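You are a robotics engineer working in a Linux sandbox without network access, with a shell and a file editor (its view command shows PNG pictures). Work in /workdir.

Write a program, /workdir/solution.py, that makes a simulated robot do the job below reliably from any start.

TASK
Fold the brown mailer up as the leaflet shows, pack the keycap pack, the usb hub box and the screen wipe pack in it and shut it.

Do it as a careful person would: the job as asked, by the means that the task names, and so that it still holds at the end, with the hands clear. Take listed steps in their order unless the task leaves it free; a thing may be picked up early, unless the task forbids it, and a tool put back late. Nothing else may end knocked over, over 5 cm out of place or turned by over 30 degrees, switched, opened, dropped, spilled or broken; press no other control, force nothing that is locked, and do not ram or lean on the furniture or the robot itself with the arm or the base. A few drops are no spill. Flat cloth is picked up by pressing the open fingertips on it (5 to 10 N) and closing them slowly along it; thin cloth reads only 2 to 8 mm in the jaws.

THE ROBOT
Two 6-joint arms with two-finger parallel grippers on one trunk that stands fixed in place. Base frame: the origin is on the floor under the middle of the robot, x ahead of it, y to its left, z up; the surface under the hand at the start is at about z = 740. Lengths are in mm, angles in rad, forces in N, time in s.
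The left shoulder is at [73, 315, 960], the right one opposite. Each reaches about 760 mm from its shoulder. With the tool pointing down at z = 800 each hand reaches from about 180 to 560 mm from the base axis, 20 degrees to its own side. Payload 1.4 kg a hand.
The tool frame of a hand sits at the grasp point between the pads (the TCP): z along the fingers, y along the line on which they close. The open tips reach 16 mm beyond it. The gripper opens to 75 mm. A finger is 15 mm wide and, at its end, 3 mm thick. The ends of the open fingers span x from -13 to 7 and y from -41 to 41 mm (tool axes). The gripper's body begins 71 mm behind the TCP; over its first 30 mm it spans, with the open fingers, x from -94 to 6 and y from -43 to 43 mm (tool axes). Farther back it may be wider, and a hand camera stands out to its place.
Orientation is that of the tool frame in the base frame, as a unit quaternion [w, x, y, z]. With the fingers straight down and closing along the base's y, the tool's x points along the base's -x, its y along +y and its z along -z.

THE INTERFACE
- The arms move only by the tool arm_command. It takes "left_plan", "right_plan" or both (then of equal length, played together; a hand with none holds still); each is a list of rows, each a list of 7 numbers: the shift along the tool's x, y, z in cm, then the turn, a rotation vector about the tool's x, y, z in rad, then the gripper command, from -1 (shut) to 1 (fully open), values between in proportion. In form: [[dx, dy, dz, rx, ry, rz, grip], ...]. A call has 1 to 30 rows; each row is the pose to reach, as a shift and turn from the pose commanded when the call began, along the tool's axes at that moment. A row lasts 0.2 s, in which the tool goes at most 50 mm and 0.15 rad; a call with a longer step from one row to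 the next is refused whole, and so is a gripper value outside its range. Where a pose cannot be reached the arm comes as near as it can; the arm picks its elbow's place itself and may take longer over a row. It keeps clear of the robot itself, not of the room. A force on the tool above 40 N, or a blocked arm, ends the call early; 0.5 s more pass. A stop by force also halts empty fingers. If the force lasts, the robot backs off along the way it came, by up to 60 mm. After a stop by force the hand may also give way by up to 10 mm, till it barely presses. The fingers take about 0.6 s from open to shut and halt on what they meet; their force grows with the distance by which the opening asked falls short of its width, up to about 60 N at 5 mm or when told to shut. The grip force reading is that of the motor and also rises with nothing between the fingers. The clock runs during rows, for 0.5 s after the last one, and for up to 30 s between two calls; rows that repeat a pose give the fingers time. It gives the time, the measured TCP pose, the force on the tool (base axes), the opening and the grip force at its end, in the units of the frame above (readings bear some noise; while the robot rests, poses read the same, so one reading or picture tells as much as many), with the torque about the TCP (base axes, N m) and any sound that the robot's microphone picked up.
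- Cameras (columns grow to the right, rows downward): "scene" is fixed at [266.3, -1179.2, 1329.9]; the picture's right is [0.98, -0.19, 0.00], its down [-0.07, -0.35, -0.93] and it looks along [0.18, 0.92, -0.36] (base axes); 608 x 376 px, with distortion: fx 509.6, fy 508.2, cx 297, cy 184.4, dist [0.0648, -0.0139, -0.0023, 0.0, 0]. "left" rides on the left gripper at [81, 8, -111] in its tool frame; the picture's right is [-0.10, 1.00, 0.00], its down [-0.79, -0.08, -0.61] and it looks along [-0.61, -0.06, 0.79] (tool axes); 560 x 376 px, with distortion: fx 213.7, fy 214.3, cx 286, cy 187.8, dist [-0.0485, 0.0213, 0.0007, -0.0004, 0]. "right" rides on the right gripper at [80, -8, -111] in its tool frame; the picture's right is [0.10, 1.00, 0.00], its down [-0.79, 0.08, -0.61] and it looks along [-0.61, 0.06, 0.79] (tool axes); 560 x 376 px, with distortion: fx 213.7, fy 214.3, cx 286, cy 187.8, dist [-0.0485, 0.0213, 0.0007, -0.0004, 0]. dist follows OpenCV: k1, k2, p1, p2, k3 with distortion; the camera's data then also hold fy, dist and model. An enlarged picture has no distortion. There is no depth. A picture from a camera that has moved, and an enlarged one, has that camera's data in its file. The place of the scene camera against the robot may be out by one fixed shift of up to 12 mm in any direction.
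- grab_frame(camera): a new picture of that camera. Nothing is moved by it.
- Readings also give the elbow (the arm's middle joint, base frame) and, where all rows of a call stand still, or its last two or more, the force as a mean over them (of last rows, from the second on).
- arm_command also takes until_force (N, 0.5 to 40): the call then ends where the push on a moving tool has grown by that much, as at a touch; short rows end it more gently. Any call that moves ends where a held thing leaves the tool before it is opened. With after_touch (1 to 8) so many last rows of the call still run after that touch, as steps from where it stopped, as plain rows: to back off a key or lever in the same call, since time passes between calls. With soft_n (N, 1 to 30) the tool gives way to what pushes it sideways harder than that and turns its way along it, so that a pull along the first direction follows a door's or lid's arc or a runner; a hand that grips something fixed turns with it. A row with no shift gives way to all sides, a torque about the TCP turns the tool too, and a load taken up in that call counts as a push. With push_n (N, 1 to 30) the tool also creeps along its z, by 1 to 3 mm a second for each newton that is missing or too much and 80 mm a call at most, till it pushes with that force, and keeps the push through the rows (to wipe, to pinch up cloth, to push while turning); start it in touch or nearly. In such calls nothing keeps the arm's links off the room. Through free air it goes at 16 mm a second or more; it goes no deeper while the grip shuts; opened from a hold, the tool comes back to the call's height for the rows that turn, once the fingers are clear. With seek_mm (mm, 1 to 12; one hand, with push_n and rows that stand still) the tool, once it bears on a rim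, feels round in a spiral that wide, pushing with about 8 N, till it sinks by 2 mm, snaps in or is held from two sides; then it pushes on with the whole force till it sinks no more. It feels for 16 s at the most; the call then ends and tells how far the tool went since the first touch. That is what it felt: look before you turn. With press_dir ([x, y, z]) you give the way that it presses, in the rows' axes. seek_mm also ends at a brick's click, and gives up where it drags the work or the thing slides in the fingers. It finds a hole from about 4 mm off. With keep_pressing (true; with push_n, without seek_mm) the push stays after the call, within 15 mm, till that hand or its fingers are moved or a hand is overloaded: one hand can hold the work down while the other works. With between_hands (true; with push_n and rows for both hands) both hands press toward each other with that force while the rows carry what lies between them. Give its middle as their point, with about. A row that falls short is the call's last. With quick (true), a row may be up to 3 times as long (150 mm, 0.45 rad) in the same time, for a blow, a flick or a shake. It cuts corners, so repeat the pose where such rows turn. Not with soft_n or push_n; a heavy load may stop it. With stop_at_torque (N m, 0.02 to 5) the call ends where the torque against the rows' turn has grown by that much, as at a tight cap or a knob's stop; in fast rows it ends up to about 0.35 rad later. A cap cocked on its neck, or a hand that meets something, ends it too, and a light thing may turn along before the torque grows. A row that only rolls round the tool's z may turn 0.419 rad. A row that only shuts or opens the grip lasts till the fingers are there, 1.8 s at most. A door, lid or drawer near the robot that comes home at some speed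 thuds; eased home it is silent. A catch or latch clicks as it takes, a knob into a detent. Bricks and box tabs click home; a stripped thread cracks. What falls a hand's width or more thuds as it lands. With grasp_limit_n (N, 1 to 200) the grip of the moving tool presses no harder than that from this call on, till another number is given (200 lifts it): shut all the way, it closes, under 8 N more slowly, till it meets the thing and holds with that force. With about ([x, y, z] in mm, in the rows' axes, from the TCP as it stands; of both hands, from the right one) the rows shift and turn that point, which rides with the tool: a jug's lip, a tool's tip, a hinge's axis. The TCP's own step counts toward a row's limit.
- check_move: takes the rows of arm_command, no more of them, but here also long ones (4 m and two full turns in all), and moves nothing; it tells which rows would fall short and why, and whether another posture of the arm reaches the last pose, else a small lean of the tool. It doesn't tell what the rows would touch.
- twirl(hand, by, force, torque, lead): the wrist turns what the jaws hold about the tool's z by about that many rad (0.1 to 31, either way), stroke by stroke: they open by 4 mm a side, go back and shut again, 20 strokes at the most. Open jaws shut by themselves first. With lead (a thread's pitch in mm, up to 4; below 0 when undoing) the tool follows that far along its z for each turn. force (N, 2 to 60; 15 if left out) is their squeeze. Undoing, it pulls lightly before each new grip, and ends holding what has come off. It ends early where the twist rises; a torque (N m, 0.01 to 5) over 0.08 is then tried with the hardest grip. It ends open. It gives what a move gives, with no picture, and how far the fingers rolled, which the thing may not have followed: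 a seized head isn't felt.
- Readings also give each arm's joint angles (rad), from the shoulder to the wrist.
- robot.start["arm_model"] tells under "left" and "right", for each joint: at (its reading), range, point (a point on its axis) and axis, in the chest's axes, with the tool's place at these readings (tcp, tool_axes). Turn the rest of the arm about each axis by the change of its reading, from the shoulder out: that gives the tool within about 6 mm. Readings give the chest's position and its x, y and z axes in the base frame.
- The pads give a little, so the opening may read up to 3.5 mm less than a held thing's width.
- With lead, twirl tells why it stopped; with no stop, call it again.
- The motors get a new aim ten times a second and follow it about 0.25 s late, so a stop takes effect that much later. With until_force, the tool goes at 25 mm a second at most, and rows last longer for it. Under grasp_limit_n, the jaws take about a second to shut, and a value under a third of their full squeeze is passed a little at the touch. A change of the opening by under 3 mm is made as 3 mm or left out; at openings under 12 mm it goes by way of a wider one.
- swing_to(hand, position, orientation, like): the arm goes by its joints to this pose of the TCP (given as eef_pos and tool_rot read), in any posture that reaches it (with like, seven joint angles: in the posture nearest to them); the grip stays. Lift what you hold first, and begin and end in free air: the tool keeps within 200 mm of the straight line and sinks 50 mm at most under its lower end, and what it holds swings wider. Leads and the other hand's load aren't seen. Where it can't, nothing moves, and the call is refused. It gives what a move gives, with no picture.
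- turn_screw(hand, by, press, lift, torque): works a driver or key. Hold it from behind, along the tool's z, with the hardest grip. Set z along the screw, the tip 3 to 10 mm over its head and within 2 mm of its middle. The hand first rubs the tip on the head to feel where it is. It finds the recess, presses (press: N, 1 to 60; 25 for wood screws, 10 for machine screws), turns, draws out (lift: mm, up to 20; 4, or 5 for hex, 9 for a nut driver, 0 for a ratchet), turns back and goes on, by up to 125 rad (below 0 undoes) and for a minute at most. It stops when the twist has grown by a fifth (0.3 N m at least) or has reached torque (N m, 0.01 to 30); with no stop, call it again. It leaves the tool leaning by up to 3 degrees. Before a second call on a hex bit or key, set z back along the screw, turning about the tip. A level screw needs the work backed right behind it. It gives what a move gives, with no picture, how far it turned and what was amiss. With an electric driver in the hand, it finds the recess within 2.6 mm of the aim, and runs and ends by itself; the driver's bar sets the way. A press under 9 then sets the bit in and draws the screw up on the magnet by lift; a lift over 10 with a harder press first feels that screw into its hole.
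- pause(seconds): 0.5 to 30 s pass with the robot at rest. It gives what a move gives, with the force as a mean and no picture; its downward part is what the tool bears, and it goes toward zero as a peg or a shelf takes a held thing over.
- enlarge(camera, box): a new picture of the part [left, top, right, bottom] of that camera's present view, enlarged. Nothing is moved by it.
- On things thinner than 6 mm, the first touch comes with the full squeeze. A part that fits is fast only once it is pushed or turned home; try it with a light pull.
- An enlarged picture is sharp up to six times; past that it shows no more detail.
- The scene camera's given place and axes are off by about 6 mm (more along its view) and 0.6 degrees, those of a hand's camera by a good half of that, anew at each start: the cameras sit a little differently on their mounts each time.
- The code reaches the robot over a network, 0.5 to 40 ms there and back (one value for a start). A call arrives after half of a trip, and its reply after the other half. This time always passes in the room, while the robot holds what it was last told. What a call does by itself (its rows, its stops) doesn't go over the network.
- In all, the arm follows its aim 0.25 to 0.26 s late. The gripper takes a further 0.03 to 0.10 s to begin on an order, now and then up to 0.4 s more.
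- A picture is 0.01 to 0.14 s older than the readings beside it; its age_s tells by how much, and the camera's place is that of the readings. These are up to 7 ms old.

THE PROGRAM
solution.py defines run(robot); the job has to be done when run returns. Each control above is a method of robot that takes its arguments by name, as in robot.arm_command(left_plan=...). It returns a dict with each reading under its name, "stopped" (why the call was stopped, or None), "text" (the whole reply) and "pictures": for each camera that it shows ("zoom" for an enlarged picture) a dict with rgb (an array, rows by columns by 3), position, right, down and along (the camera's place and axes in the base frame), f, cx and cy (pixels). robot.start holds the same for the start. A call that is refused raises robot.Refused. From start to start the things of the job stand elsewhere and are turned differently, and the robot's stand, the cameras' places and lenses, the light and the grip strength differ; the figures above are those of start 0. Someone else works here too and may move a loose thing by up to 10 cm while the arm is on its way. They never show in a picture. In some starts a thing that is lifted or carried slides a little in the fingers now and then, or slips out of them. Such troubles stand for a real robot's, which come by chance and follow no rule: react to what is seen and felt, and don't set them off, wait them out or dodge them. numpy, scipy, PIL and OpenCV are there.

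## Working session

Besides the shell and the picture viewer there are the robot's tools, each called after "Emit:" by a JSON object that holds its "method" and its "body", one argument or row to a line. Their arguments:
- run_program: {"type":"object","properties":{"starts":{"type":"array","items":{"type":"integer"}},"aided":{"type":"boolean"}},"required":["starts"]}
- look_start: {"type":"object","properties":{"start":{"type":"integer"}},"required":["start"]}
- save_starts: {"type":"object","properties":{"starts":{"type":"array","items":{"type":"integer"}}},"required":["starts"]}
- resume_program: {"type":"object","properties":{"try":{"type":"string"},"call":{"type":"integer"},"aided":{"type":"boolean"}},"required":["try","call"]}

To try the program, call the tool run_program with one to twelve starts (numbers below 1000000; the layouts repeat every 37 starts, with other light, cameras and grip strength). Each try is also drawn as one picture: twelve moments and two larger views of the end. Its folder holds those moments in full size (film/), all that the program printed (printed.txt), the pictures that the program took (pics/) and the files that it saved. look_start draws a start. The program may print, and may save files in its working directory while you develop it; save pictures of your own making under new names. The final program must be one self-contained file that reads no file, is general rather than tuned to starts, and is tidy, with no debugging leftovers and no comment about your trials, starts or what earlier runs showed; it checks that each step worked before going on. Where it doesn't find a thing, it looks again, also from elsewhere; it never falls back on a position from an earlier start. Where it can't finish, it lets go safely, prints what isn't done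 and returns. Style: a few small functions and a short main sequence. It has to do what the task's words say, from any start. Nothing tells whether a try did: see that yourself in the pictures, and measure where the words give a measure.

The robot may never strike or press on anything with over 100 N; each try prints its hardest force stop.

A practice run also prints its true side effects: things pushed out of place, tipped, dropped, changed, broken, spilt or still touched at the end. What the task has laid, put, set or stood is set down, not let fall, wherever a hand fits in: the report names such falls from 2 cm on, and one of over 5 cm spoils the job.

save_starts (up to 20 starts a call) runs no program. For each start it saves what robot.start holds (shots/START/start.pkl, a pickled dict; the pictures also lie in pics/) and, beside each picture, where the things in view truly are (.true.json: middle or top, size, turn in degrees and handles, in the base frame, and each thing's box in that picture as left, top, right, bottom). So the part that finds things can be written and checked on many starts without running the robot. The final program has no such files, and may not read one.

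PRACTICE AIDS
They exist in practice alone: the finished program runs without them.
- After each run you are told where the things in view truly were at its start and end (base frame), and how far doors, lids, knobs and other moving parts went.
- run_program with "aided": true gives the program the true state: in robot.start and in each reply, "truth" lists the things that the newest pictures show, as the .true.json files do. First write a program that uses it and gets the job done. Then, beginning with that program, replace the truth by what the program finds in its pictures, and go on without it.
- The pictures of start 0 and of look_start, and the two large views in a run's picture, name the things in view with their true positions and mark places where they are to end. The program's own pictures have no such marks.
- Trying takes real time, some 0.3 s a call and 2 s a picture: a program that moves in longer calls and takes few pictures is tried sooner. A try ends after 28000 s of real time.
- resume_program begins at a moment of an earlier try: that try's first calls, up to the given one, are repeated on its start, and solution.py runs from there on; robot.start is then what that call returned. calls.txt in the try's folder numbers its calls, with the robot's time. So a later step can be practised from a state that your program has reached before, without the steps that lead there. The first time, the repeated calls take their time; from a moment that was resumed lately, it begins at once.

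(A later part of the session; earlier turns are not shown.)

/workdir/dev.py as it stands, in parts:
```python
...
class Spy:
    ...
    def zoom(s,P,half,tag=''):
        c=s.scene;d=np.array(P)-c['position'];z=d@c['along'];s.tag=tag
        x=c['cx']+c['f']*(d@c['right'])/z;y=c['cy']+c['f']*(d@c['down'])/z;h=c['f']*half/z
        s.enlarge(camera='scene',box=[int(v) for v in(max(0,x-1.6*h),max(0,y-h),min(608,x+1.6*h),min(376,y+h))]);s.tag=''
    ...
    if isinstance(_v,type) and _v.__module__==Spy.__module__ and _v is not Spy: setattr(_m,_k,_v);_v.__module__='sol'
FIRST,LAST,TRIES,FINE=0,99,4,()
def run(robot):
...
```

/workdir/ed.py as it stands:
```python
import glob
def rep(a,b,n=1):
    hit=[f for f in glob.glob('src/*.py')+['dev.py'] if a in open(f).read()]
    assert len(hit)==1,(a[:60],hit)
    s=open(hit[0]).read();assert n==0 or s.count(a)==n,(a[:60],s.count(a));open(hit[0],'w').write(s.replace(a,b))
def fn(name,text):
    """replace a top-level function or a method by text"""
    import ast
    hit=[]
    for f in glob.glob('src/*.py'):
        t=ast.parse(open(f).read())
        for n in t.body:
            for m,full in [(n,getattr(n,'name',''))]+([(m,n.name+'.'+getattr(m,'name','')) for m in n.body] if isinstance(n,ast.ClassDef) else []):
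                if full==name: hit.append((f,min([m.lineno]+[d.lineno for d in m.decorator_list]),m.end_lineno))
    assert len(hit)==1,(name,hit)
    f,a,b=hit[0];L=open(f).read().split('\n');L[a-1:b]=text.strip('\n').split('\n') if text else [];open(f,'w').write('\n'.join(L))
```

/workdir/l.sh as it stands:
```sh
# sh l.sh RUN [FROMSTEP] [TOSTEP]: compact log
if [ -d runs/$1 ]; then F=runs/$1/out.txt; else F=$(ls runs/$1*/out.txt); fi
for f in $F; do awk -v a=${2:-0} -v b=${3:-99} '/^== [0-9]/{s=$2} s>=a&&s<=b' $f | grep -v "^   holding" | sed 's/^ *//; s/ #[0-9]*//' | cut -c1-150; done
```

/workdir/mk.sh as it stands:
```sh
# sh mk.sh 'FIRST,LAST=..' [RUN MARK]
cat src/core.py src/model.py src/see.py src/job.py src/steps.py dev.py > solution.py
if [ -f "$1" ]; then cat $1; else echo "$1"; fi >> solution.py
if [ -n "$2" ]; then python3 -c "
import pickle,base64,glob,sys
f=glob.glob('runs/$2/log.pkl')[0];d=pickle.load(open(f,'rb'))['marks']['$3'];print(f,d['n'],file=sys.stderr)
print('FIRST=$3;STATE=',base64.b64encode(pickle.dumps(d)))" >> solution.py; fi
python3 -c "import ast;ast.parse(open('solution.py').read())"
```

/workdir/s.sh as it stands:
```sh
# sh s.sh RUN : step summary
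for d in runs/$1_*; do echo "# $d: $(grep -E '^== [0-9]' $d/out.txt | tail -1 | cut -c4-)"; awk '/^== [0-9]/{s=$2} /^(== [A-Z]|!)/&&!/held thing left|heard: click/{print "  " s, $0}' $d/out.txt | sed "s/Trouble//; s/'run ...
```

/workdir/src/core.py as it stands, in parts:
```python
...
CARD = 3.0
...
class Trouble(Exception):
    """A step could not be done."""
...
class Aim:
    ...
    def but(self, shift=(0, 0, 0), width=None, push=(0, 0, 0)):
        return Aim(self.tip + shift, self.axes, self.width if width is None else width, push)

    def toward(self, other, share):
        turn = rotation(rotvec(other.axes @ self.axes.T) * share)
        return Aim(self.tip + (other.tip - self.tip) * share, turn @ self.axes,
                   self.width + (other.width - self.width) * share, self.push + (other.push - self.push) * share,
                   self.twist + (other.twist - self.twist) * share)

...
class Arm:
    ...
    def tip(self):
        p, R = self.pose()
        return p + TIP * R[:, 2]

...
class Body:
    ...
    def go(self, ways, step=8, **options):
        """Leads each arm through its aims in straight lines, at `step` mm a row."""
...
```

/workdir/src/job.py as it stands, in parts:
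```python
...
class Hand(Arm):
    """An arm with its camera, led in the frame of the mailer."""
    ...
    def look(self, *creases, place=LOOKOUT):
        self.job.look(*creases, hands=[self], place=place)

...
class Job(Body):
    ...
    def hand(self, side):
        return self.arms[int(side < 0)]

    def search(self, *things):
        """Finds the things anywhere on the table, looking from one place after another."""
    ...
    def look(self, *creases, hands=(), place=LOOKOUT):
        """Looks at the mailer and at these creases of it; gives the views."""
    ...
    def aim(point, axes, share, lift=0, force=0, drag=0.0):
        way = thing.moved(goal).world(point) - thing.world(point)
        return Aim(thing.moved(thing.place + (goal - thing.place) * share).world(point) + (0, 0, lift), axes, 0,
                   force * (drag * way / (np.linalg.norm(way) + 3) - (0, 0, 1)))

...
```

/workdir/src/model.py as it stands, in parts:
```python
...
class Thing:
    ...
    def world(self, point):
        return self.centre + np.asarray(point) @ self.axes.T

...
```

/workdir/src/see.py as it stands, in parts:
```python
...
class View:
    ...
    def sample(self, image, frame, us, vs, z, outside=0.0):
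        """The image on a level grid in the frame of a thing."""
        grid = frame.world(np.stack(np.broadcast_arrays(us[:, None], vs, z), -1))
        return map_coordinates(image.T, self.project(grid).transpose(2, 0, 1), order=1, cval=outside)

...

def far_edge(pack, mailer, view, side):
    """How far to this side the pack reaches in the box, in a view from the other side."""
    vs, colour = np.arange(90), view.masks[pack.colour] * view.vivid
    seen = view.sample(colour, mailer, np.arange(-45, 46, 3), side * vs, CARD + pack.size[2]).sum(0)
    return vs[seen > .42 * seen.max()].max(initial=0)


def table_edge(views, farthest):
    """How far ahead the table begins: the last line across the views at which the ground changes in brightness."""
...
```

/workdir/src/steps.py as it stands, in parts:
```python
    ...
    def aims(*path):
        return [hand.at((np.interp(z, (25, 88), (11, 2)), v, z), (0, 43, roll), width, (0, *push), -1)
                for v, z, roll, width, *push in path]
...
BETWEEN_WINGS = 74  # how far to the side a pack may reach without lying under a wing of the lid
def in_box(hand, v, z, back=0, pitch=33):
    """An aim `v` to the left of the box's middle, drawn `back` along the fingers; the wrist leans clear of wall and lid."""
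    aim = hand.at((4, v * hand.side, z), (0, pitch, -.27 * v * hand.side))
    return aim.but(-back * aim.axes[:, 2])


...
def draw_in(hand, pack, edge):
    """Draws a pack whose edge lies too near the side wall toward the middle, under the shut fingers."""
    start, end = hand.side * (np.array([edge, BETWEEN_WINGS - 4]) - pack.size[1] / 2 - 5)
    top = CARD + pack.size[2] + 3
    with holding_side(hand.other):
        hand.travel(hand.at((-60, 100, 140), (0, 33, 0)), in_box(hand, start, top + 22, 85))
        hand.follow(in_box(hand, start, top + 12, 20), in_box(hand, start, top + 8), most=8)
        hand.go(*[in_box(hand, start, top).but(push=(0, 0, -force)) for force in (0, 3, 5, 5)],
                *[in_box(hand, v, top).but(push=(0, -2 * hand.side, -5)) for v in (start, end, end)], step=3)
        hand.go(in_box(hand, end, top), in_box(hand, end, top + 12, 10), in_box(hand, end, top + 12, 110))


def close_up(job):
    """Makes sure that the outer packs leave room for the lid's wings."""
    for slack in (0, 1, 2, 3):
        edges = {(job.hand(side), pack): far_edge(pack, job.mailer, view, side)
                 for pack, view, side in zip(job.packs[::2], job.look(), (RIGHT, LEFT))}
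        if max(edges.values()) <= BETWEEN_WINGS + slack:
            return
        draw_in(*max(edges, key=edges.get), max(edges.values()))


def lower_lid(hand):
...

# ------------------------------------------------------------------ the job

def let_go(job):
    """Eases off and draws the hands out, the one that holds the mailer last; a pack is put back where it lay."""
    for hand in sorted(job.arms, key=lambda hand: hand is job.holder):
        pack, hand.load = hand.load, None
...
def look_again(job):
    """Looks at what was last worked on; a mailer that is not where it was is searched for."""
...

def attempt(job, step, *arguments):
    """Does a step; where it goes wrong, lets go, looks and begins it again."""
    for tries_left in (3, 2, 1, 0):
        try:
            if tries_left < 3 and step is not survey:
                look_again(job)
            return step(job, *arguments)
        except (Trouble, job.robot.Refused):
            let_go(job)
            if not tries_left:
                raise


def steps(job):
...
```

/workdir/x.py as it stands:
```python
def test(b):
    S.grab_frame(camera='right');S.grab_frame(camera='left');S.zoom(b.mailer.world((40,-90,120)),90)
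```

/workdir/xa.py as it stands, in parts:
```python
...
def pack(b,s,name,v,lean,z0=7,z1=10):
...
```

```bash
cd /workdir && cat > e.py <<'E'
from ed import *
rep('''        hand.go(*[in_box(hand, start, top).but(push=(0, 0, -force)) for force in (0, 3, 5, 5)],
                *[in_box(hand, v, top).but(push=(0, -2 * hand.side, -5)) for v in (start, end, end)], step=3)
''','''        hand.go(*[in_box(hand, start, top).but(push=(0, 0, -force)) for force in (0, 3, 5, 5)], step=3)
        for pull in np.arange(1.5, 6, .5):
            hand.go(in_box(hand, end, top).but(push=(0, -pull * hand.side, -5)), step=3)
            if (hand.tip() - hand.aim.tip)[1] * hand.side < 1:
                break
''')
E
python3 e.py && sh mk.sh 'LAST=15' 102_start31 15
```

```text
runs/102_start31/log.pkl 581
```

Emit:
{"method": "resume_program", "body": {
  "try": "102_start31",
  "call": 581,
  "aided": true
}}

```text
start 31: the program ran to its end; ended at 1100 s after 30 calls; force stops 0; side effects: none; picture: runs/103_start31/film.png
truly, at the start (base frame, mm): brown mailer middle [413.0, 28.0, 741.0], turned -104.0 degrees; keycap pack middle [355.0, 322.0, 749.0], turned -61.0 degrees; brown mailer inside top [417.0, 27.0, 743.0], turned -104.0 degrees; usb hub box middle [489.0, 380.0, 749.0], turned -112.0 degrees; screen wipe pack middle [314.0, -271.0, 748.0], turned 34.0 degrees; brown mailer right front ear middle [301.0, -62.0, 741.0], turned to -0.0 degrees (shut 90.0, open 0.0); brown mailer right outer wall middle [382.0, -93.0, 741.0], turned to -0.0 degrees (shut 90.0, open 0.0); brown mailer right wall top middle [373.0, -127.0, 741.0], turned to 0.0 degrees (shut 90.0, open 0.0); brown mailer right inner wall middle [365.0, -160.0, 741.0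], turned to 0.0 degrees (shut 90.0, open 0.0); brown mailer front wall middle [328.0, 50.0, 741.0], turned to 0.0 degrees (shut 90.0, open 0.0); brown mailer right back ear middle [468.0, -105.0, 741.0], turned to 0.0 degrees (shut 90.0, open 0.0); brown mailer left front ear middle [358.0, 161.0, 741.0], turned to -0.0 degrees (shut 90.0, open 0.0); brown mailer back wall middle [499.0, 6.0, 741.0], turned to -0.0 degrees (shut 90.0, open 0.0); brown mailer left inner wall middle [461.0, 216.0, 741.0], turned to 0.0 degrees (shut 90.0, open 0.0); brown mailer left wall top middle [453.0, 183.0, 741.0], turned to 0.0 degrees (shut 90.0, open 0.0); brown mailer left outer wall middle [444.0, 149.0, 741.0], turned to -0.0 degrees (shut 90.0, open 0.0)
truly, at the end (base frame, mm): brown mailer middle [405.0, -17.0, 741.0], turned -93.0 degrees; keycap pack middle [422.0, 22.0, 752.0], turned -2.0 degrees; brown mailer inside top [409.0, -18.0, 743.0], turned -93.0 degrees; usb hub box middle [413.0, -21.0, 752.0], turned 178.0 degrees; screen wipe pack middle [406.0, -65.0, 751.0], turned -2.0 degrees; brown mailer left lid wing middle [456.0, 61.0, 864.0], turned to 90.8 degrees (shut 90.0, open 0.0); brown mailer right lid wing middle [446.0, -102.0, 864.0], turned to 90.8 degrees (shut 90.0, open 0.0); brown mailer left wall top middle [411.0, 73.0, 804.0], turned to 90.5 degrees (shut 90.0, open 0.0); brown mailer right wall top middle [400.0, -107.0, 805.0], turned to 89.8 degrees (shut 90.0, open 0.0); brown mailer tuck flap middle [465.0, -21.0, 929.0], turned to 63.5 degrees (shut 90.0, open 0.0); brown mailer left front ear middle [380.0, 75.0, 772.0], turned to 89.5 degrees (shut 90.0, open 0.0); brown mailer left outer wall middle [411.0, 76.0, 773.0], turned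 to 89.6 degrees (shut 90.0, open 0.0); brown mailer right front ear middle [369.0, -105.0, 772.0], turned to 89.5 degrees (shut 90.0, open 0.0); brown mailer right outer wall middle [400.0, -111.0, 773.0], turned to 89.6 degrees (shut 90.0, open 0.0); brown mailer left inner wall middle [411.0, 69.0, 773.0], turned to 88.9 degrees (shut 90.0, open 0.0); brown mailer right inner wall middle [400.0, -104.0, 774.0], turned to 89.6 degrees (shut 90.0, open 0.0)
truly, parts that move: brown mailer right front ear turns from 90 (shut) to 0 (open) degrees: -0 at the start, -13.5 to 142.9 on the way, 89.5 at the end; brown mailer right outer wall turns from 90 (shut) to 0 (open) degrees: -0 at the start, -0.1 to 90.4 on the way, 89.6 at the end; brown mailer right wall top turns from 90 (shut) to 0 (open) degrees: 0 at the start, -1.6 to 90.4 on the way, 89.8 at the end; brown mailer right inner wall turns from 90 (shut) to 0 (open) degrees: 0 at the start, -1.5 to 106.5 on the way, 89.6 at the end; brown mailer front wall turns from 90 (shut) to 0 (open) degrees: 0 at the start, 0 to 141.4 on the way, 90.3 at the end; brown mailer right back ear turns from 90 (shut) to 0 (open) degrees: 0 at the start, -15 to 148.8 on the way, 89.5 at the end; brown mailer left front ear turns from 90 (shut) to 0 (open) degrees: -0 at the start, -13.5 to 143.1 on the way, 89.5 at the end; brown mailer back wall turns from 90 (shut) to 0 (open) degrees: -0 at the start, -0 to 92.4 on the way, 90.5 at the end
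```

```bash
cd /workdir && sh l.sh 103 15 15
```

```text
== 15 close the packs up call 581 t=1060
look 0 [393 2 1] a=0.98 err[-1.3 -0.7 -0.2] F=91(90) B=90(91) Lid=-13(-14) T=65(64) lfe=90(90) lbe=90(90) lo=90(90) lt=90(90) li=90(89) lw=87(91) rfe=
look l [392 2 1] a=0.96 err[-2.4 -0.4 -0.3] Lid=-14(-14) T=65(64)
draw_in L[-44 35 111]e[-1 2 -4]w0 R[-11 -93 66]e[-2 -1 -4]w0 M[2 0 0] B=91 lfe=90 li=89
draw_in L[2 52 31]e[-2 1 -1]w0 lbe=90 lo=90
draw_in L[4 49 24]e[0 -1 0]w0f8
draw_in L[4 48 24]e[0 6 0]w0
draw_in key[13 53 12]1/0
draw_in key[13 52 12]1/0
draw_in
draw_in L[4 48 24]e[0 5 0]w0
draw_in
draw_in L[4 47 24]e[0 5 0]w0
draw_in L[8 36 25]e[4 -7 1]w0 B=90 scr[6 -46 11]3/0 usb[10 0 12]2/0 key[17 42 12]2/0
draw_in L[-55 23 125]e[1 -1 -2]w0 scr[7 -47 11]2/0 usb[11 -3 12]2/0 key[17 40 12]2/0
look 0 [393 2 1] a=0.98 err[-1.2 -0.5 -0.3] F=91(90) B=90(91) Lid=-14(-14)
== END call 611 t=1100
```

```bash
cd /workdir && cat > sl.py <<'E'
import glob,re,sys,numpy as np
for f in sorted(sum((glob.glob('runs/%s*/out.txt'%a) for a in sys.argv[1:]),[])):
    s=0;o={};tip={}
    for l in open(f):
        m=re.match(r'== (\d+) ',l)
        if m: s=int(m[1])
        for m in re.finditer(r'([LR])\[(-?\d+) (-?\d+) (-?\d+)\]e',l): tip[m[1]]=np.array(list(map(int,m.groups()[1:])))
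        if s in(12,13,14) and l.split()[0] in('put_in','wait') and not o.get(s,'').endswith('|'):
            n=['scr','usb','key'][s-12];m=re.search(n+r'\[(-?\d+) (-?\d+) (-?\d+)\]',l)
            if m: d=np.array(list(map(int,m.groups())))-tip['RLL'[s-12]];o[s]=o.get(s,n)+f' {np.hypot(*d[:2])*np.sign(d[0]+.1):.0f},{d[2]}'
        if s in(12,13,14) and l.split()[0]=='release': o[s]+=' |'
    if o: print(f[5:-8],' '.join(o.values()))
E
python3 sl.py 099 100 102
```

```text
099_start10 scr -4,-3 -4,-3 -1,-2 -3,-3 -1,-1 | usb 5,2 5,1 -2,3 -5,1 -2,2 | key 5,-1 -3,-1 -7,-1 -5,-1 |
099_start11 scr 11,-1 4,-2 3,-3 4,-1 | usb -7,0 8,1 5,-2 7,1 | key -12,-40 -9,-1 4,2 4,2 3,2 |
099_start12 scr -4,-4 0,-3 -2,-4 0,-1 | usb -3,0 -4,-1 -6,1 -8,0 -6,0 | key -1,0 -2,-1 -5,1 -7,2 -6,1 |
099_start16 scr -3,-1 0,-2 -2,-3 0,-1 | usb -3,0 3,-1 -3,-2 -2,-1 | key -4,-1 2,-1 2,-1 1,-2 |
099_start7 scr -7,-2 3,-5 -3,-6 -2,-3 | usb 9,1 9,1 -2,-1 -4,-2 -3,0 | key 8,0 -4,-2 -4,-2 -4,-1 |
099_start8 scr -8,-3 -3,0 -4,-1 -4,0 | usb 3,1 4,0 -4,1 -7,0 -5,1 | key 2,-2 -4,-3 -7,-3 -5,-3 |
100_start18 scr 10,-2 3,-3 2,-3 3,-1 | usb -9,-1 3,0 1,-1 1,0 | key -4,-3 -4,-3 5,-2 4,-2 5,-2 |
100_start19 scr -5,-3 -6,-2 -7,-2 -5,-1 | usb 6,-2 5,-2 -3,-1 -5,-2 -4,0 | key 4,0 -3,1 -2,0 -2,1 |
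100_start21 scr -2,-4 3,-3 2,-3 3,-2 | usb 3,-3 3,-2 1,-4 -4,-4 -1,-2 | key -1,-4 0,-3 -4,-5 -5,-3 -4,-3 |
100_start23 scr 1,-2 3,-5 3,-5 3,-4 | usb 1,-3 1,-4 3,-2 -4,-3 -2,-1 | key 2,-1 2,-2 3,0 -3,-2 -1,-1 |
100_start24 scr 1,-2 2,-3 -3,-3 3,0 | usb -2,0 -3,2 2,-4 -1,-5 1,-3 | key -4,1 -4,2 -3,0 -4,0 -4,0 |
100_start29 scr 3,0 0,-4 -1,-4 1,-2 | usb -6,-3 -7,-3 -3,-2 -6,-2 -4,0 | key -6,1 3,-1 1,-2 2,-2 |
100_start5 scr -2,-2 -1,0 -3,-1 -1,2 | usb -1,-2 -2,-2 -6,-1 -8,-2 -4,0 | key -3,0 -2,0 3,0 -4,-1 -4,-1 |
100_start9 scr -3,-1 3,0 1,-1 3,0 | usb 9,-1 9,-1 6,-3 5,-4 4,-2 | key 5,-2 2,-3 1,-2 1,-3 |
102_start13 scr 16,-4 3,-5 -4,-5 4,-1 | usb -17,-1 -16,-1 7,-1 5,-2 5,-1 | key -16,0 -16,0 6,-1 5,-1 6,-2 |
102_start23 scr 4,-1 3,-3 3,-4 5,-1 | usb -2,-2 -3,-2 2,-2 -2,-3 -1,-2 | key 1,-1 1,0 -1,-2 0,-1 |
102_start30 scr 4,-1 -24,-70 10,3 12,1 11,1 12,1 | usb 3,0 27,-62 -1,-41 4,0 4,-1 4,-2 4,-3 3,-1 | key 1,-1 3,0 3,-3 2,-3 |
102_start31 scr 9,-2 1,-3 -2,-4 3,-2 | usb -11,-3 -10,-3 4,-3 1,-3 4,-2 | key -8,0 4,0 4,0 4,-1 |
102_start32 scr -1,-2 -3,1 -4,0 -2,1 | usb 4,-3 4,-3 4,-4 3,-5 4,-3 | key 3,-2 -4,-2 -4,-2 -4,-1 -5,-1 |
102_start33 scr 10,-1 1,-1 1,-2 3,1 | usb -8,0 6,-1 4,-3 5,-2 | key -7,-2 2,-1 2,-2 3,-1 |
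102_start34 scr 1,1 2,-1 -3,-2 2,0 | usb -3,-4 -3,-3 -4,-2 -4,-1 | key 4,2 3,2 5,3 4,2 4,2 |
102_start36 scr 6,-2 3,-2 2,-3 3,-1 | usb -4,0 -5,-1 4,2 -4,1 -2,2 | key -5,1 -5,1 -4,3 -6,3 -4,3 |
```

```bash
cd /workdir && sh l.sh 102_start30 12 13; sh l.sh 099_start11 14 14 | tail -12
```

```text
== 12 pack the screen wipe pack call 460 t=875
look 0 [393 2 0] a=0.97 err[0.1 0.5 0. ] F=90(89) B=90(90) Lid=-15(-16) T=67(65)
locate screen True [384 -378 -23] err[-2.9  2.7 -0.3]
locate screen True [384 -378 -23] err[-3.5  3.1 -0.7]
take L[-29 151 200]e[-1 0 0]w0 R[-9 -382 12]e[2 -2 2]w74 M[0 0 0]
take R[-12 -381 9]e[-1 -1 -1]w49 scr[-7 -383 8]-22/0
wait
put_in L[-12 92 66]e[-2 1 -4]w0 R[-9 -379 53]e[2 0 3]w49 scr[-6 -382 52]-22/0
! STOPPED 485 stopped in row 7 (right hand): the held thing left the tool; the commanded pose is now the measured one
put_in L[-9 91 69]e[1 0 -1]w0 R[-18 -293 78]e[2 -261 3]w35 scr[-21 -317 8]-6/0
== RETRY Trouble('stopped in row 7 (right hand): the held thing left the tool; the commanded pose is now the measured one') ['put_in:1332']
let_go L[-12 93 66]e[-2 1 -4]w0f18 R[-48 -285 171]e[0 1 1]w55
let_go L[-12 93 66]e[-2 1 -4]w0 R[-50 -286 170]e[-2 0 0]w55
let_go L[-16 90 169]e[-4 -2 -1]w20 R[-50 -285 171]e[0 0 0]w55 M[0 4 0]
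let_go L[-17 91 168]e[-6 -2 -2]w20
look 0 [394 6 0] a=0.98 err[ 1.2 1. -0. ] F=90(89) B=90(90) Lid=-15(-16) T=67(65) rw=88(93)
look 0 [394 6 0] a=0.98 err[ 1.1 1.2 -0.1] B=90(90) Lid=-15(-16) T=66(65)
locate screen True [371 -315 -5] err[-2.3  0.5  0.8]
locate screen True [371 -315 -6] err[-2.8  1.2  0.2]
locate screen True [369 -314 -7] err[-4.3  1.3 -0.7]
take L[-33 148 200]e[-2 2 0]w0 R[-26 -321 9]e[-1 0 -1]w73 M[-1 -1 0] B=91 F=89
take R[-32 -320 6]e[-7 0 -4]w49 scr[-21 -323 8]-6/0
wait
put_in L[-11 93 66]e[-1 1 -4]w0 R[-21 -320 54]e[4 0 4]w49 scr[-11 -323 57]-6/2
put_in R[-26 -33 70]e[-5 -1 -5]w49 B=91 scr[-14 -32 71]2/10
put_in R[4 -38 25]e[0 0 -1]w49 scr[15 -37 26]2/11
put_in R[4 -38 16]e[0 0 0]w49 scr[16 -37 17]2/10
release R[5 -38 16]e[1 0 0]w56 scr[15 -38 11]1/0
put_in R[-54 -21 118]e[2 1 1]w56 B=90 scr[15 -39 11]2/0
look 0 [394 6 0] a=0.98 err[1.3 0.9 0.2] Lid=-15(-16) T=67(65)
== 13 pack the usb hub box call 536 t=982
look 0 [394 6 0] a=0.98 err[1.3 0.9 0.2]
locate usb hu True [544 302 -11] err[-3.1  3.2 -0.6]
locate usb hu True [543 302 -10] err[-4.5  3.6  0.3]
take L[157 293 14]e[6 -1 4]w74 R[-33 -150 197]e[-2 0 -3]w0
take L[152 294 9]e[2 -1 -1]w47
wait L[152 294 9]e[2 -1 -1]w39
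put_in L[149 294 48]e[-2 -1 -2]w39 R[-11 -93 67]e[-1 -2 -3]w0 usb[150 291 48]-11/1
! STOPPED 560 stopped in row 6 (left hand): the held thing left the tool; the commanded pose is now the measured one
put_in L[82 260 71]e[102 244 -11]w16 R[-9 -91 68]e[1 0 -2]w0 usb[106 273 9]-10/0
== RETRY Trouble('stopped in row 6 (left hand): the held thing left the tool; the commanded pose is now the measured one') ['put_in:1332']
let_go L[51 262 171]e[0 0 1]w36 R[-10 -93 67]e[0 -2 -3]w0f17
let_go L[49 262 170]e[-2 0 0]w36 R[-10 -93 67]e[0 -2 -3]w0
let_go L[49 262 170]e[0 0 0]w36 R[-13 -92 172]e[-3 1 2]w20 M[-1 0 0]
let_go R[-15 -92 171]e[-5 1 1]w20
look 0 [394 6 0] a=0.98 err[ 1. -0.6 0.2] B=90(90) Lid=-15(-16) T=67(65) rw=93(93)
look 0 [394 6 0] a=0.98 err[ 1. -0.6 0.2]
locate usb hu True [494 284 -9] err[-4.1  4.6  0.4]
locate usb hu True [495 282 -9] err[-2.9  2.5  0.4]
locate usb hu True [494 282 -9] err[-4.5  2.5  0.5]
take L[101 275 10]e[0 0 0]w74 R[-31 -150 201]e[-2 -1 1]w0 M[-1 1 0] B=91 F=89
take L[102 275 10]e[1 -1 0]w44
wait L[102 275 10]e[1 -1 0]w39
! STOPPED 598 stopped in row 4 (left hand): the held thing left the tool; the commanded pose is now the measured one
put_in L[101 275 50]e[-1 -1 0]w25 R[-9 -89 69]e[1 2 -1]w0 usb[100 274 9]-8/0
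== RETRY Trouble('stopped in row 4 (left hand): the held thing left the tool; the commanded pose is now the measured one') ['put_in:1330']
let_go L[72 283 170]e[0 2 0]w44 R[-9 -92 66]e[1 -1 -4]w0f16
let_go L[70 283 169]e[-2 3 -1]w44 R[-10 -92 66]e[0 -1 -4]w0
let_go L[70 283 169]e[0 0 0]w44 R[-13 -89 171]e[-3 3 1]w20 M[-2 -4 2] scr[16 -43 11]3/0
let_go R[-14 -90 171]e[-5 2 1]w20
look 0 [393 1 2] a=0.97 err[ 1.3 -0.2 0.2] F=90(89) B=90(90) Lid=-15(-16) T=66(65) rw=100(93)
look 0 [393 1 2] a=0.98 err[ 1.2 -0.2 0.2] B=90(90) T=67(65)
locate usb hu True [490 284 -7] err[-2.4  2.8 -0. ]
locate usb hu True [488 284 -7] err[-3.9  2.8  0.2]
take L[104 278 8]e[-2 -1 -2]w73 R[-36 -144 199]e[-2 0 -1]w0 M[-1 0 0] B=91 F=89
take L[106 278 9]e[0 -1 -1]w46
wait L[106 278 9]e[0 0 -1]w39 usb[110 277 9]-9/0
put_in L[106 278 49]e[0 -1 -1]w39 R[-10 -93 67]e[0 -1 -3]w0 usb[110 277 48]-9/0
put_in L[-24 22 75]e[-4 6 -7]w39 B=91 usb[-22 18 73]-0/7
put_in L[2 20 32]e[-2 1 0]w39 R[-10 -92 67]e[0 -1 -3]w0 B=90 usb[2 16 29]2/20
put_in L[3 8 20]e[-1 1 -2]w39 R[-9 -92 67]e[1 -1 -3]w0 scr[15 -42 11]3/0 usb[4 5 19]1/8
release L[2 7 20]e[-2 1 -2]w46 scr[15 -46 11]3/0 usb[3 5 12]1/0
put_in L[-57 0 123]e[-1 -4 -1]w46 scr[15 -46 11]4/0
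look 0 [394 2 2] a=0.98 err[ 1.8 0.6 -0. ] Lid=-16(-16) T=67(65)
locate keycap True [530 390 -58] err[ 5.2 -7.5 -1.1]
locate keycap True [531 391 -58] err[ 5.6 -6.7 -0.8]
take L[156 388 10]e[1 0 0]w73 R[-34 -148 198]e[-2 -1 -2]w0 M[3 1 -1]
take L[157 388 9]e[1 0 -1]w46
wait L[157 388 9]e[1 0 -1]w44
put_in L[152 387 46]e[-4 0 -4]w44 R[-9 -92 67]e[1 -1 -3]w0 key[145 393 45]-59/2
put_in L[-22 47 82]e[-1 1 -1]w44 B=91 key[-18 45 84]-0/15
put_in L[4 59 30]e[0 3 -4]w44 F=91 key[7 57 32]-0/15
put_in L[3 45 25]e[-1 -1 1]w44 F=90 scr[10 -44 11]4/0 usb[8 1 12]4/0 key[6 45 27]-0/14
release L[2 47 26]e[-2 1 2]w51 scr[11 -47 11]5/0 usb[10 -2 12]5/0 key[7 48 12]-1/0
put_in L[-56 20 121]e[0 -7 -3]w51 B=90 Lid=-10
look 0 [391 -1 1] a=0.97 err[-2.4 -0.6 0.1] F=90(91) B=90(91) Lid=-9(-10) T=62(61)
```

```bash
cd /workdir && sed -i 's#&&!/held thing left|heard: click/#\&\&!/^!.*held thing left|heard: click/#' s.sh && grep -c "RETRY.*\(held thing\|slipped\)" runs/*/out.txt | grep -v ":0"; echo; for f in runs/*/out.txt; do grep -q "^   release" $f && echo $f; done | sed 's/.*_start//; s#/out.txt##' | sort -n | uniq | tr '\n' ' '; sh l.sh 102_start30 1 3
```

```text
runs/099_start11/out.txt:1
runs/099_start9/out.txt:1
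runs/102_start30/out.txt:3

0 3 4 5 7 8 9 10 11 12 13 14 16 17 18 19 20 21 22 23 24 25 27 28 29 30 31 32 33 34 36 38 39 43 52 63 72 == 1 set the packs aside call 40 t=45
== 2 set the packs aside call 40 t=45
locate usb hu True [548 190 82] err[-1.9  0.7  0.9]
locate usb hu True [547 190 82] err[-2.6  0.5  1. ]
take L[208 240 11]e[4 -4 1]w73 R[-231 -87 221]e[-2 1 1]w74 M[0 0 0] scr[-158 -225 8]-44/0 usb[206 243 9]59/0 key[79 411 9]-82/0
take L[202 245 11]e[-1 0 1]w46
wait L[203 245 11]e[-1 0 1]w39 usb[204 244 9]59/0
make_room L[244 353 40]e[1 5 -1]w39 usb[245 349 37]-30/1
make_room L[241 349 12]e[-2 1 1]w39 usb[245 345 9]-32/0
release L[244 344 11]e[1 -3 0]w60
make_room L[241 347 130]e[-2 -1 -1]w60
== 3 set the packs aside call 58 t=73
locate keycap True [369 299 -60] err[-0.8  2.1  0. ]
locate keycap True [368 299 -59] err[-1.2  1.3  0.9]
take L[74 413 8]e[-4 1 -2]w72
take L[83 411 13]e[5 -1 3]w45 key[84 412 9]-81/0
wait L[83 411 13]e[5 -1 3]w44
make_room L[103 470 43]e[5 0 2]w44 key[102 470 40]-22/1
make_room L[100 472 13]e[2 1 2]w44 key[99 471 9]-20/1
release L[99 468 10]e[1 -2 -1]w65 key[99 471 9]-20/0
make_room L[97 472 130]e[-1 2 -1]w65
```

```bash
cd /workdir && grep -B4 -A2 "RETRY.*\(held thing\|slipped\)" runs/099_start11/out.txt runs/099_start9/out.txt -h | cut -c1-170; sh s.sh 099 | grep -v END; sh s.sh 100 | grep -v END | grep -v "^#" | head
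```

```text
   holding #559 R[-8 -90 71]e[2 1 1]w0
   holding #560 R[-12 -92 67]e[-2 -1 -3]w0f16 key[142 392 9]-59/0
! STOPPED 561 stopped in row 4 (left hand): the held thing left the tool; the commanded pose is now the measured one
   put_in #561 L[148 387 49]e[-1 1 -1]w15 R[-11 -90 70]e[-1 2 0]w0 key[140 396 9]-58/0
== RETRY Trouble('stopped in row 4 (left hand): the held thing left the tool; the commanded pose is now the measured one') ['put_in:1283']
   let_go #563 L[133 415 170]e[0 3 0]w35 R[-12 -92 66]e[-2 0 -4]w0f18
   let_go #564 L[131 415 170]e[-2 3 0]w35 R[-12 -92 66]e[-2 0 -4]w0
--
   take #68 L[119 325 9]e[1 -1 -1]w44 key[121 323 9]78/0
   wait #69 L[119 325 10]e[1 -1 0]w44
! STOPPED 70 stopped in row 10 (left hand): the held thing left the tool; the commanded pose is now the measured one
   make_room #70 L[135 419 41]e[1 -2 0]w29 R[-119 -126 220]e[-3 2 0]w73 key[134 406 9]-82/0
== RETRY Trouble('stopped in row 10 (left hand): the held thing left the tool; the commanded pose is now the measured one') ['make_room:908']
   let_go #72 L[129 444 170]e[0 1 0]w49 R[-119 -127 220]e[-3 0 0]w73
   let_go #73 L[128 444 170]e[-2 2 0]w49
# runs/099_start10: 15 shut the lid call 600 t=1076
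 1   4 RETRY (the lid did not come off the table) [raise_back:1018]
# runs/099_start11: 15 shut the lid call 612 t=1086
 1   14 RETRY (stopped in row 4 (left hand): the held thing left the tool; the commanded pose is now the measured one) [put_in:1283]
# runs/099_start12: 15 shut the lid call 597 t=1076
 1   4 ! 84 right hand out of reach, : row 2 (row 2: the arm would meet the robots body; short by 40.0 mm and 0.122 rad)
 1   4 RETRY (a move fell short) [raise_back:1014, __enter__:141, holding:705]
 1   4 ! 86 right hand out of reach, : row 1 (row 1: the arm would meet the robots body; short by 88.0 mm and 0.279 rad)
 1   15 RETRY (the lid stands open) [shut:1327]
# runs/099_start16: 15 shut the lid call 620 t=1085
 1   0 RETRY (the usb hub box is not to be seen) [survey:770, search:741]
# runs/099_start5: 12 pack the screen wipe pack call 445 t=863
 4   12 RETRY (the right arm does not reach) [put_in:1281, take:857, draw_near:848, inspect:834, travel:648, travel:272, eased:220]
 1   12 FAIL (the right arm does not reach) [put_in:1281, take:857, draw_near:848, inspect:834, travel:648, travel:272, fine:1490, go:260, eased:220]
# runs/099_start7: 15 shut the lid call 575 t=1047
# runs/099_start8: 15 shut the lid call 549 t=1004
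# runs/099_start9: 12 pack the screen wipe pack call 496 t=920
 1   3 RETRY (stopped in row 10 (left hand): the held thing left the tool; the commanded pose is now the measured one) [make_room:908]
 1   12 RETRY Refused(row 9 steps farther than a row can; nothing moved) [put_in:1281, take:861, <genexpr>:861, inspect:833, travel:648, travel:272, call:1420, call:68, _ans
 1   12 FAIL Refused(row 1 steps farther than a row can; nothing moved) [let_go:1487, let_go:1343, go:645, fine:1490, go:264, play:291, call:1420, call:68, _answer:54]
 2   15 RETRY (the lid stands open) [shut:1358]
 1   4 ! 114 right hand out of reach, : row 2 (row 2: the arm would meet the robots body; short by 7.0 mm and 0.017 rad)
 1   4 RETRY (a move fell short) [raise_back:1043, __enter__:141, holding:714]
 1   4 ! 116 right hand out of reach, : row 1 (row 1: the arm would meet the robots body; short by 95.0 mm and 0.314 rad)
 1   4 ! 145 right hand out of reach, : row 2 (row 2: the arm would meet the robots body; short by 16.0 mm and 0.052 rad)
 1   4 RETRY (a move fell short) [raise_back:1043, __enter__:141, holding:714]
 1   4 ! 147 right hand out of reach, : row 1 (row 1: the arm would meet the robots body; short by 98.0 mm and 0.314 rad)
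```

```bash
cd /workdir && cat > e.py <<'E'
from ed import *
rep("for force in (0, 3, 5, 5)], step=3)","for force in (0, 2, 4, 4)], step=3)")
rep("-pull * hand.side, -5)","-pull * hand.side, -4)")
fn('close_up','''
def close_up(job):
    """Makes sure that the packs leave room for the lid's wings."""
    for slack in (0, 1, 2, 3):
        edges = {(hand.other, pack): far_edge(pack, job.mailer, view, -hand.side)
                 for hand, view in zip(job.arms, job.look()) for pack in job.packs}
        if max(edges.values()) <= BETWEEN_WINGS + slack:
            return
        draw_in(*max(edges, key=edges.get), max(edges.values()))
''')
fn('far_edge','''
def far_edge(pack, mailer, view, side):
    """How far to this side the pack reaches in the box, in a view from the other side."""
    vs, mask = np.arange(90), np.float32(view.masks[pack.colour])
    count, colour = (view.sample(image, mailer, np.arange(-45, 46, 3), side * vs, CARD + pack.size[2]).sum(0)
                     for image in (mask, mask * view.vivid))
    return vs[(count > 4) & (colour > .42 * colour.max())].max(initial=0)
''')
fn('attempt','''
def attempt(job, step, *arguments):
    """Does a step; where it goes wrong, lets go, looks and begins it again."""
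    for failures in range(TRIES):
        try:
            if failures and step is not survey:
                look_again(job)
            return step(job, *arguments)
        except (Trouble, job.robot.Refused):
            let_go(job)
            if failures == TRIES - 1:
                raise
''')
rep('''# ------------------------------------------------------------------ the job
''','''# ------------------------------------------------------------------ the job

TRIES = 6

''')
rep("FIRST,LAST,TRIES,FINE=0,99,4,()","FIRST,LAST,FINE=0,99,()")
E
python3 e.py; cat > inj.py <<'E'
LAST=16
_go=Hand.go
def _inj(h,*aims,**k):
    if k.get('step')==16 and h.load and DROPS.get(h.load.colour):
        t=DROPS[h.load.colour].pop(0);i=int(t);a=aims[i].toward(aims[i+1],t-i)
        _go(h,*aims[:i+1],a,**k);_go(h,*[a.but(width=h.load.size[1]+8)]*3);_go(h,*[a]*6);S.zoom(h.job.mailer.world((0,0,50)),160,'drop');raise Trouble('injected')
    return _go(h,*aims,**k)
def go(h,*a,**k): return _inj(h,*a,**k)
_inj.__code__=_inj.__code__.replace(co_name='go')
Hand.go=go
E
(echo "DROPS=dict(blue=[.5],green=[1.],yellow=[1.5])"; cat inj.py) > x.py; sh mk.sh x.py 102_start32 12
```

```text
runs/102_start32/log.pkl 441
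```

Emit:
{"method": "resume_program", "body": {
  "try": "102_start32",
  "call": 441,
  "aided": true
}}

```text
start 32: the program ran to its end; ended at 1306 s after 319 calls; force stops 0; side effects: none; picture: runs/104_start32/film.png
truly, at the start (base frame, mm): brown mailer middle [426.0, -71.0, 741.0], turned -68.0 degrees; keycap pack middle [303.0, 219.0, 749.0], turned -98.0 degrees; brown mailer inside top [429.0, -70.0, 743.0], turned -68.0 degrees; usb hub box middle [566.0, 328.0, 749.0], turned 76.0 degrees; screen wipe pack middle [400.0, -458.0, 748.0], turned -153.0 degrees; brown mailer right front ear middle [389.0, -210.0, 741.0], turned to -0.0 degrees (shut 90.0, open 0.0); brown mailer front wall middle [344.0, -104.0, 741.0], turned to 0.0 degrees (shut 90.0, open 0.0); brown mailer right outer wall middle [473.0, -187.0, 741.0], turned to -0.0 degrees (shut 90.0, open 0.0); brown mailer right wall top middle [486.0, -219.0, 741.0], turned to 0.0 degrees (shut 90.0, open 0.0); brown mailer left inner wall middle [352.0, 109.0, 741.0], turned to 0.0 degrees (shut 90.0, open 0.0); brown mailer right inner wall middle [499.0, -251.0, 741.0], turned to 0.0 degrees (shut 90.0, open 0.0); brown mailer left wall top middle [365.0, 77.0, 741.0], turned to 0.0 degrees (shut 90.0, open 0.0); brown mailer left front ear middle [302.0, 2.0, 741.0], turned to -0.0 degrees (shut 90.0, open 0.0); brown mailer right back ear middle [549.0, -145.0, 741.0], turned to 0.0 degrees (shut 90.0, open 0.0); brown mailer left outer wall middle [378.0, 45.0, 741.0], turned to -0.0 degrees (shut 90.0, open 0.0); brown mailer back wall middle [507.0, -38.0, 741.0], turned to -0.0 degrees (shut 90.0, open 0.0)
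truly, at the end (base frame, mm): brown mailer middle [387.0, -10.0, 741.0], turned -88.0 degrees; keycap pack middle [391.0, 37.0, 752.0], turned 1.0 degrees; brown mailer right wall top middle [390.0, -100.0, 805.0], turned to 90.2 degrees (shut 90.0, open 0.0); brown mailer left wall top middle [384.0, 80.0, 805.0], turned to 90.2 degrees (shut 90.0, open 0.0); brown mailer right outer wall middle [390.0, -103.0, 773.0], turned to 89.6 degrees (shut 90.0, open 0.0); brown mailer left outer wall middle [384.0, 84.0, 773.0], turned to 89.6 degrees (shut 90.0, open 0.0); brown mailer left front ear middle [353.0, 79.0, 772.0], turned to 89.5 degrees (shut 90.0, open 0.0); brown mailer right lid wing middle [391.0, -92.0, 779.0], turned to 90.3 degrees (shut 90.0, open 0.0); brown mailer right inner wall middle [390.0, -96.0, 774.0], turned to 89.2 degrees (shut 90.0, open 0.0); brown mailer left lid wing middle [386.0, 72.0, 779.0], turned to 91.2 degrees (shut 90.0, open 0.0); brown mailer left inner wall middle [384.0, 77.0, 774.0], turned to 89.2 degrees (shut 90.0, open 0.0); brown mailer left back ear middle [415.0, 81.0, 771.0], turned to 89.5 degrees (shut 90.0, open 0.0); brown mailer lid middle [388.0, -10.0, 802.0], turned to 91.5 degrees (shut 90.0, open 0.0); brown mailer tuck flap middle [333.0, -11.0, 772.0], turned to 88.1 degrees (shut 90.0, open 0.0); brown mailer front wall middle [330.0, -11.0, 773.0], turned to 89.5 degrees (shut 90.0, open 0.0); brown mailer back wall middle [443.0, -8.0, 773.0], turned to 90.9 degrees (shut 90.0, open 0.0)
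truly, parts that move: brown mailer right front ear turns from 90 (shut) to 0 (open) degrees: -0 at the start, -14.8 to 144 on the way, 89.5 at the end; brown mailer front wall turns from 90 (shut) to 0 (open) degrees: 0 at the start, 0 to 142.1 on the way, 89.5 at the end; brown mailer right outer wall turns from 90 (shut) to 0 (open) degrees: -0 at the start, -0.1 to 90.4 on the way, 89.6 at the end; brown mailer right wall top turns from 90 (shut) to 0 (open) degrees: 0 at the start, -0.3 to 91.2 on the way, 90.2 at the end; brown mailer left inner wall turns from 90 (shut) to 0 (open) degrees: 0 at the start, 0 to 104.4 on the way, 89.2 at the end; brown mailer right inner wall turns from 90 (shut) to 0 (open) degrees: 0 at the start, 0 to 107.1 on the way, 89.2 at the end; brown mailer left wall top turns from 90 (shut) to 0 (open) degrees: 0 at the start, 0 to 91 on the way, 90.2 at the end; brown mailer left front ear turns from 90 (shut) to 0 (open) degrees: -0 at the start, -14.8 to 142.6 on the way, 89.5 at the end
```

```bash
cd /workdir && sh l.sh 104 12 16 | grep -v "^let_go\|^look\|^take\|^wait" | cut -c1-130; cat mont.py
```

```text
== 12 pack the screen wipe pack call 441 t=838
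locate screen True [396 -450 26] err[-0.7 -0.8 -0.3]
locate screen True [396 -449 26] err[-0.8 -0.6 -0.5]
put_in L[-11 93 66]e[-1 1 -4]w0 R[6 -454 51]e[2 -2 1]w49 scr[4 -455 47]26/0
put_in R[-40 -180 98]e[-6 -2 -5]w49 rfe=90 ro=90 scr[-40 -180 95]1/1
! 467 heard: thud
put_in R[-40 -181 97]e[-6 -3 -5]w58 scr[-40 -180 8]1/0
put_in R[-40 -181 97]e[-6 -3 -5]w0
== RETRY Trouble('injected') ['put_in:1333']
locate screen True [353 -174 1] err[ 1.1  3.5 -0.6]
locate screen True [350 -176 1] err[-2.2  0.9 -0.8]
slide L[-33 149 200]e[-1 1 0]w0 R[-39 -182 27]e[-1 -1 0]w0 M[-1 0 0] rbe=90 ri=89
slide R[-21 -272 19]e[-1 -1 0]w0f8 scr[-20 -273 8]1/0
slide R[-16 -271 61]e[4 0 2]w0
locate screen True [365 -268 0] err[-0.4  0.  -0.5]
locate screen True [364 -269 0] err[-1.5 -0.2 -0.1]
put_in L[-11 91 66]e[-1 0 -4]w0 R[-17 -273 51]e[5 0 1]w49 scr[-17 -273 48]1/1
put_in R[-24 -32 77]e[-3 -1 1]w49 F=90 scr[-25 -31 75]0/10
put_in R[5 -38 25]e[1 0 -1]w49 F=91 scr[2 -36 23]-2/15
put_in L[-11 91 66]e[-1 -1 -4]w0 R[5 -38 17]e[1 0 1]w49f8 scr[3 -36 17]0/10
release R[3 -37 12]e[-1 1 -4]w56 scr[2 -36 11]1/0
put_in R[-60 -24 108]e[-4 -2 -9]w56
== 13 pack the usb hub box call 532 t=972
locate usb hu True [570 334 76] err[-1.8 -1.1  1.1]
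locate usb hu True [571 334 76] err[-1.6 -0.9  1.2]
locate usb hu True [570 332 77] err[-2.5 -2.8  1.4]
put_in L[173 330 48]e[1 -1 -2]w39 R[-9 -93 67]e[1 -1 -3]w0 usb[175 334 44]77/0
put_in L[-51 147 102]e[-3 2 -3]w39 usb[-48 145 97]-1/1
! 560 heard: thud
put_in L[-51 148 102]e[-3 3 -3]w48 usb[-47 146 9]-1/0
put_in L[-51 148 102]e[-3 3 -3]w0
== RETRY Trouble('injected') ['put_in:1333']
locate usb hu False [570 332 77] 
locate usb hu True [349 151 -2] err[ 2.5 -0.8 -0.4]
locate usb hu True [347 153 -2] err[-0.3  1.5 -0.2]
slide L[-46 151 28]e[0 0 -1]w0 R[-119 -284 219]e[-1 0 -1]w73 M[-1 -1 1] B=90
slide L[-34 244 20]e[-3 2 -1]w0 usb[-33 242 9]1/0
slide L[-26 241 62]e[5 -1 1]w0
locate usb hu True [360 246 0] err[-1.5  1.  -0.1]
locate usb hu True [357 247 0] err[-3.6  1.8 -0.3]
put_in L[-33 243 52]e[3 -1 2]w39 R[-11 -90 67]e[-1 2 -3]w0 usb[-30 241 52]1/1
put_in L[-24 21 76]e[-3 6 -6]w39 B=91 usb[-21 18 77]-0/6
put_in L[5 20 33]e[1 1 1]w39 B=90 usb[5 17 32]2/20
put_in L[5 6 20]e[1 -1 -2]w39 M[-1 -1 0] scr[2 -45 11]1/0 usb[7 3 20]2/10
release L[4 5 20]e[0 -2 -2]w46 scr[3 -49 11]2/0 usb[6 3 12]2/0
put_in L[-60 -3 118]e[-4 -7 -6]w46
== 14 pack the keycap pack call 632 t=1115
locate keycap True [302 320 -55] err[-0.5 -0.5  0.1]
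locate keycap True [301 318 -55] err[-0.9 -2.4 -0.5]
put_in L[-86 317 52]e[6 2 2]w44 R[-10 -92 67]e[0 0 -3]w0 key[-87 319 51]-54/1
put_in L[-47 87 108]e[-1 -4 -2]w44 B=91 key[-48 85 109]-0/7
put_in L[-47 90 109]e[-2 -1 -1]w53 key[-50 142 9]1/180
put_in L[-47 90 109]e[-2 -1 -1]w0
== RETRY Trouble('injected') ['put_in:1333']
locate keycap True [342 141 -6] err[-0.1 -3.9 -6. ]
locate keycap True [340 147 -1] err[-1.6  2.1 -1. ]
slide L[-49 149 28]e[-1 1 -1]w0 R[-32 -148 200]e[-1 -1 0]w0 M[-1 -1 0] B=90 F=90
slide L[-33 239 21]e[-2 2 0]w0 B=91 F=91 key[-30 236 9]-0/180
slide L[-25 236 64]e[5 -1 3]w0
locate keycap True [354 236 0] err[-2.5  0.7 -0.5]
locate keycap True [354 237 0] err[-3.   1.6 -0.8]
put_in L[-29 237 52]e[4 -1 2]w44 R[-10 -93 67]e[0 -1 -3]w0 key[-27 236 51]-0/179
put_in L[-24 48 80]e[-4 2 -3]w44 B=91 key[-23 45 80]1/165
put_in L[5 57 34]e[1 1 0]w44 key[6 55 34]1/165
put_in L[3 46 23]e[-1 -1 -1]w44 usb[8 -1 12]2/0 key[4 44 23]1/167
release L[3 47 23]e[-1 0 -1]w51 R[-10 -93 67]e[0 -2 -3]w0 scr[3 -50 11]3/0 usb[8 -5 12]3/0 key[4 46 12]-0/180
put_in L[-54 25 124]e[1 -2 0]w51 B=90
== 15 close the packs up call 722 t=1244
== 16 shut the lid call 726 t=1247
lower_lid L[104 16 221]e[0 1 2]w46 R[-10 -91 67]e[0 0 -3]w0 M[-1 0 1]
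lower_lid L[-34 14 81]e[2 -1 -2]w46 B=91 Lid=66 T=115
lower_lid L[-35 12 75]e[10 -3 1]w49 Lid=84 T=95
lower_lid L[-43 17 99]e[2 2 0]w49
shut L[-30 17 65]e[0 2 -4]w20 Lid=92 T=88
shut L[-29 16 108]e[1 1 -1]w20
== END call 760 t=1306
import sys,glob,numpy as np
from PIL import Image,ImageDraw
def mont(files,out,cols=3,gain=1.5,scale=1):
    ims=[]
    for f in files:
        im=Image.open(f).convert('RGB');a=np.array(im).astype(float)
        a=255*np.clip(a*gain/255,0,1)**0.8
        c=Image.new('RGB',(608,378));c.paste(Image.fromarray(a.astype('uint8')));ImageDraw.Draw(c).text((3,3),f.split('/')[-1],fill=(255,255,0))
        ims.append(np.array(c))
    while len(ims)%cols: ims.append(ims[0]*0)
    im=Image.fromarray(np.vstack([np.hstack(ims[i:i+cols]) for i in range(0,len(ims),cols)]))
    if scale!=1: im=im.resize((int(im.width*scale),int(im.height*scale)),Image.LANCZOS)
    im.save(out)
if __name__=='__main__':
    run=sorted(glob.glob('runs/*'))[-1] if sys.argv[1]=='-' else glob.glob('runs/%03d_*'%int(sys.argv[1]))[0]
    fs=[f for f in sorted(glob.glob(run+'/pics/*.png')) if '/000_' not in f]
    sel=eval('fs'+sys.argv[2]) if len(sys.argv)>2 else fs
    print(run,len(fs),len(sel))
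    mont(sel,'v/m.png',cols=int(sys.argv[3]) if len(sys.argv)>3 else 3,scale=float(sys.argv[4]) if len(sys.argv)>4 else 1)
```

```bash
cd /workdir; (echo "DROPS=dict(blue=[2.],green=[1.75],yellow=[2.5])"; cat inj.py) > x.py; sh mk.sh x.py 102_start32 12
```

```text
runs/102_start32/log.pkl 441
```

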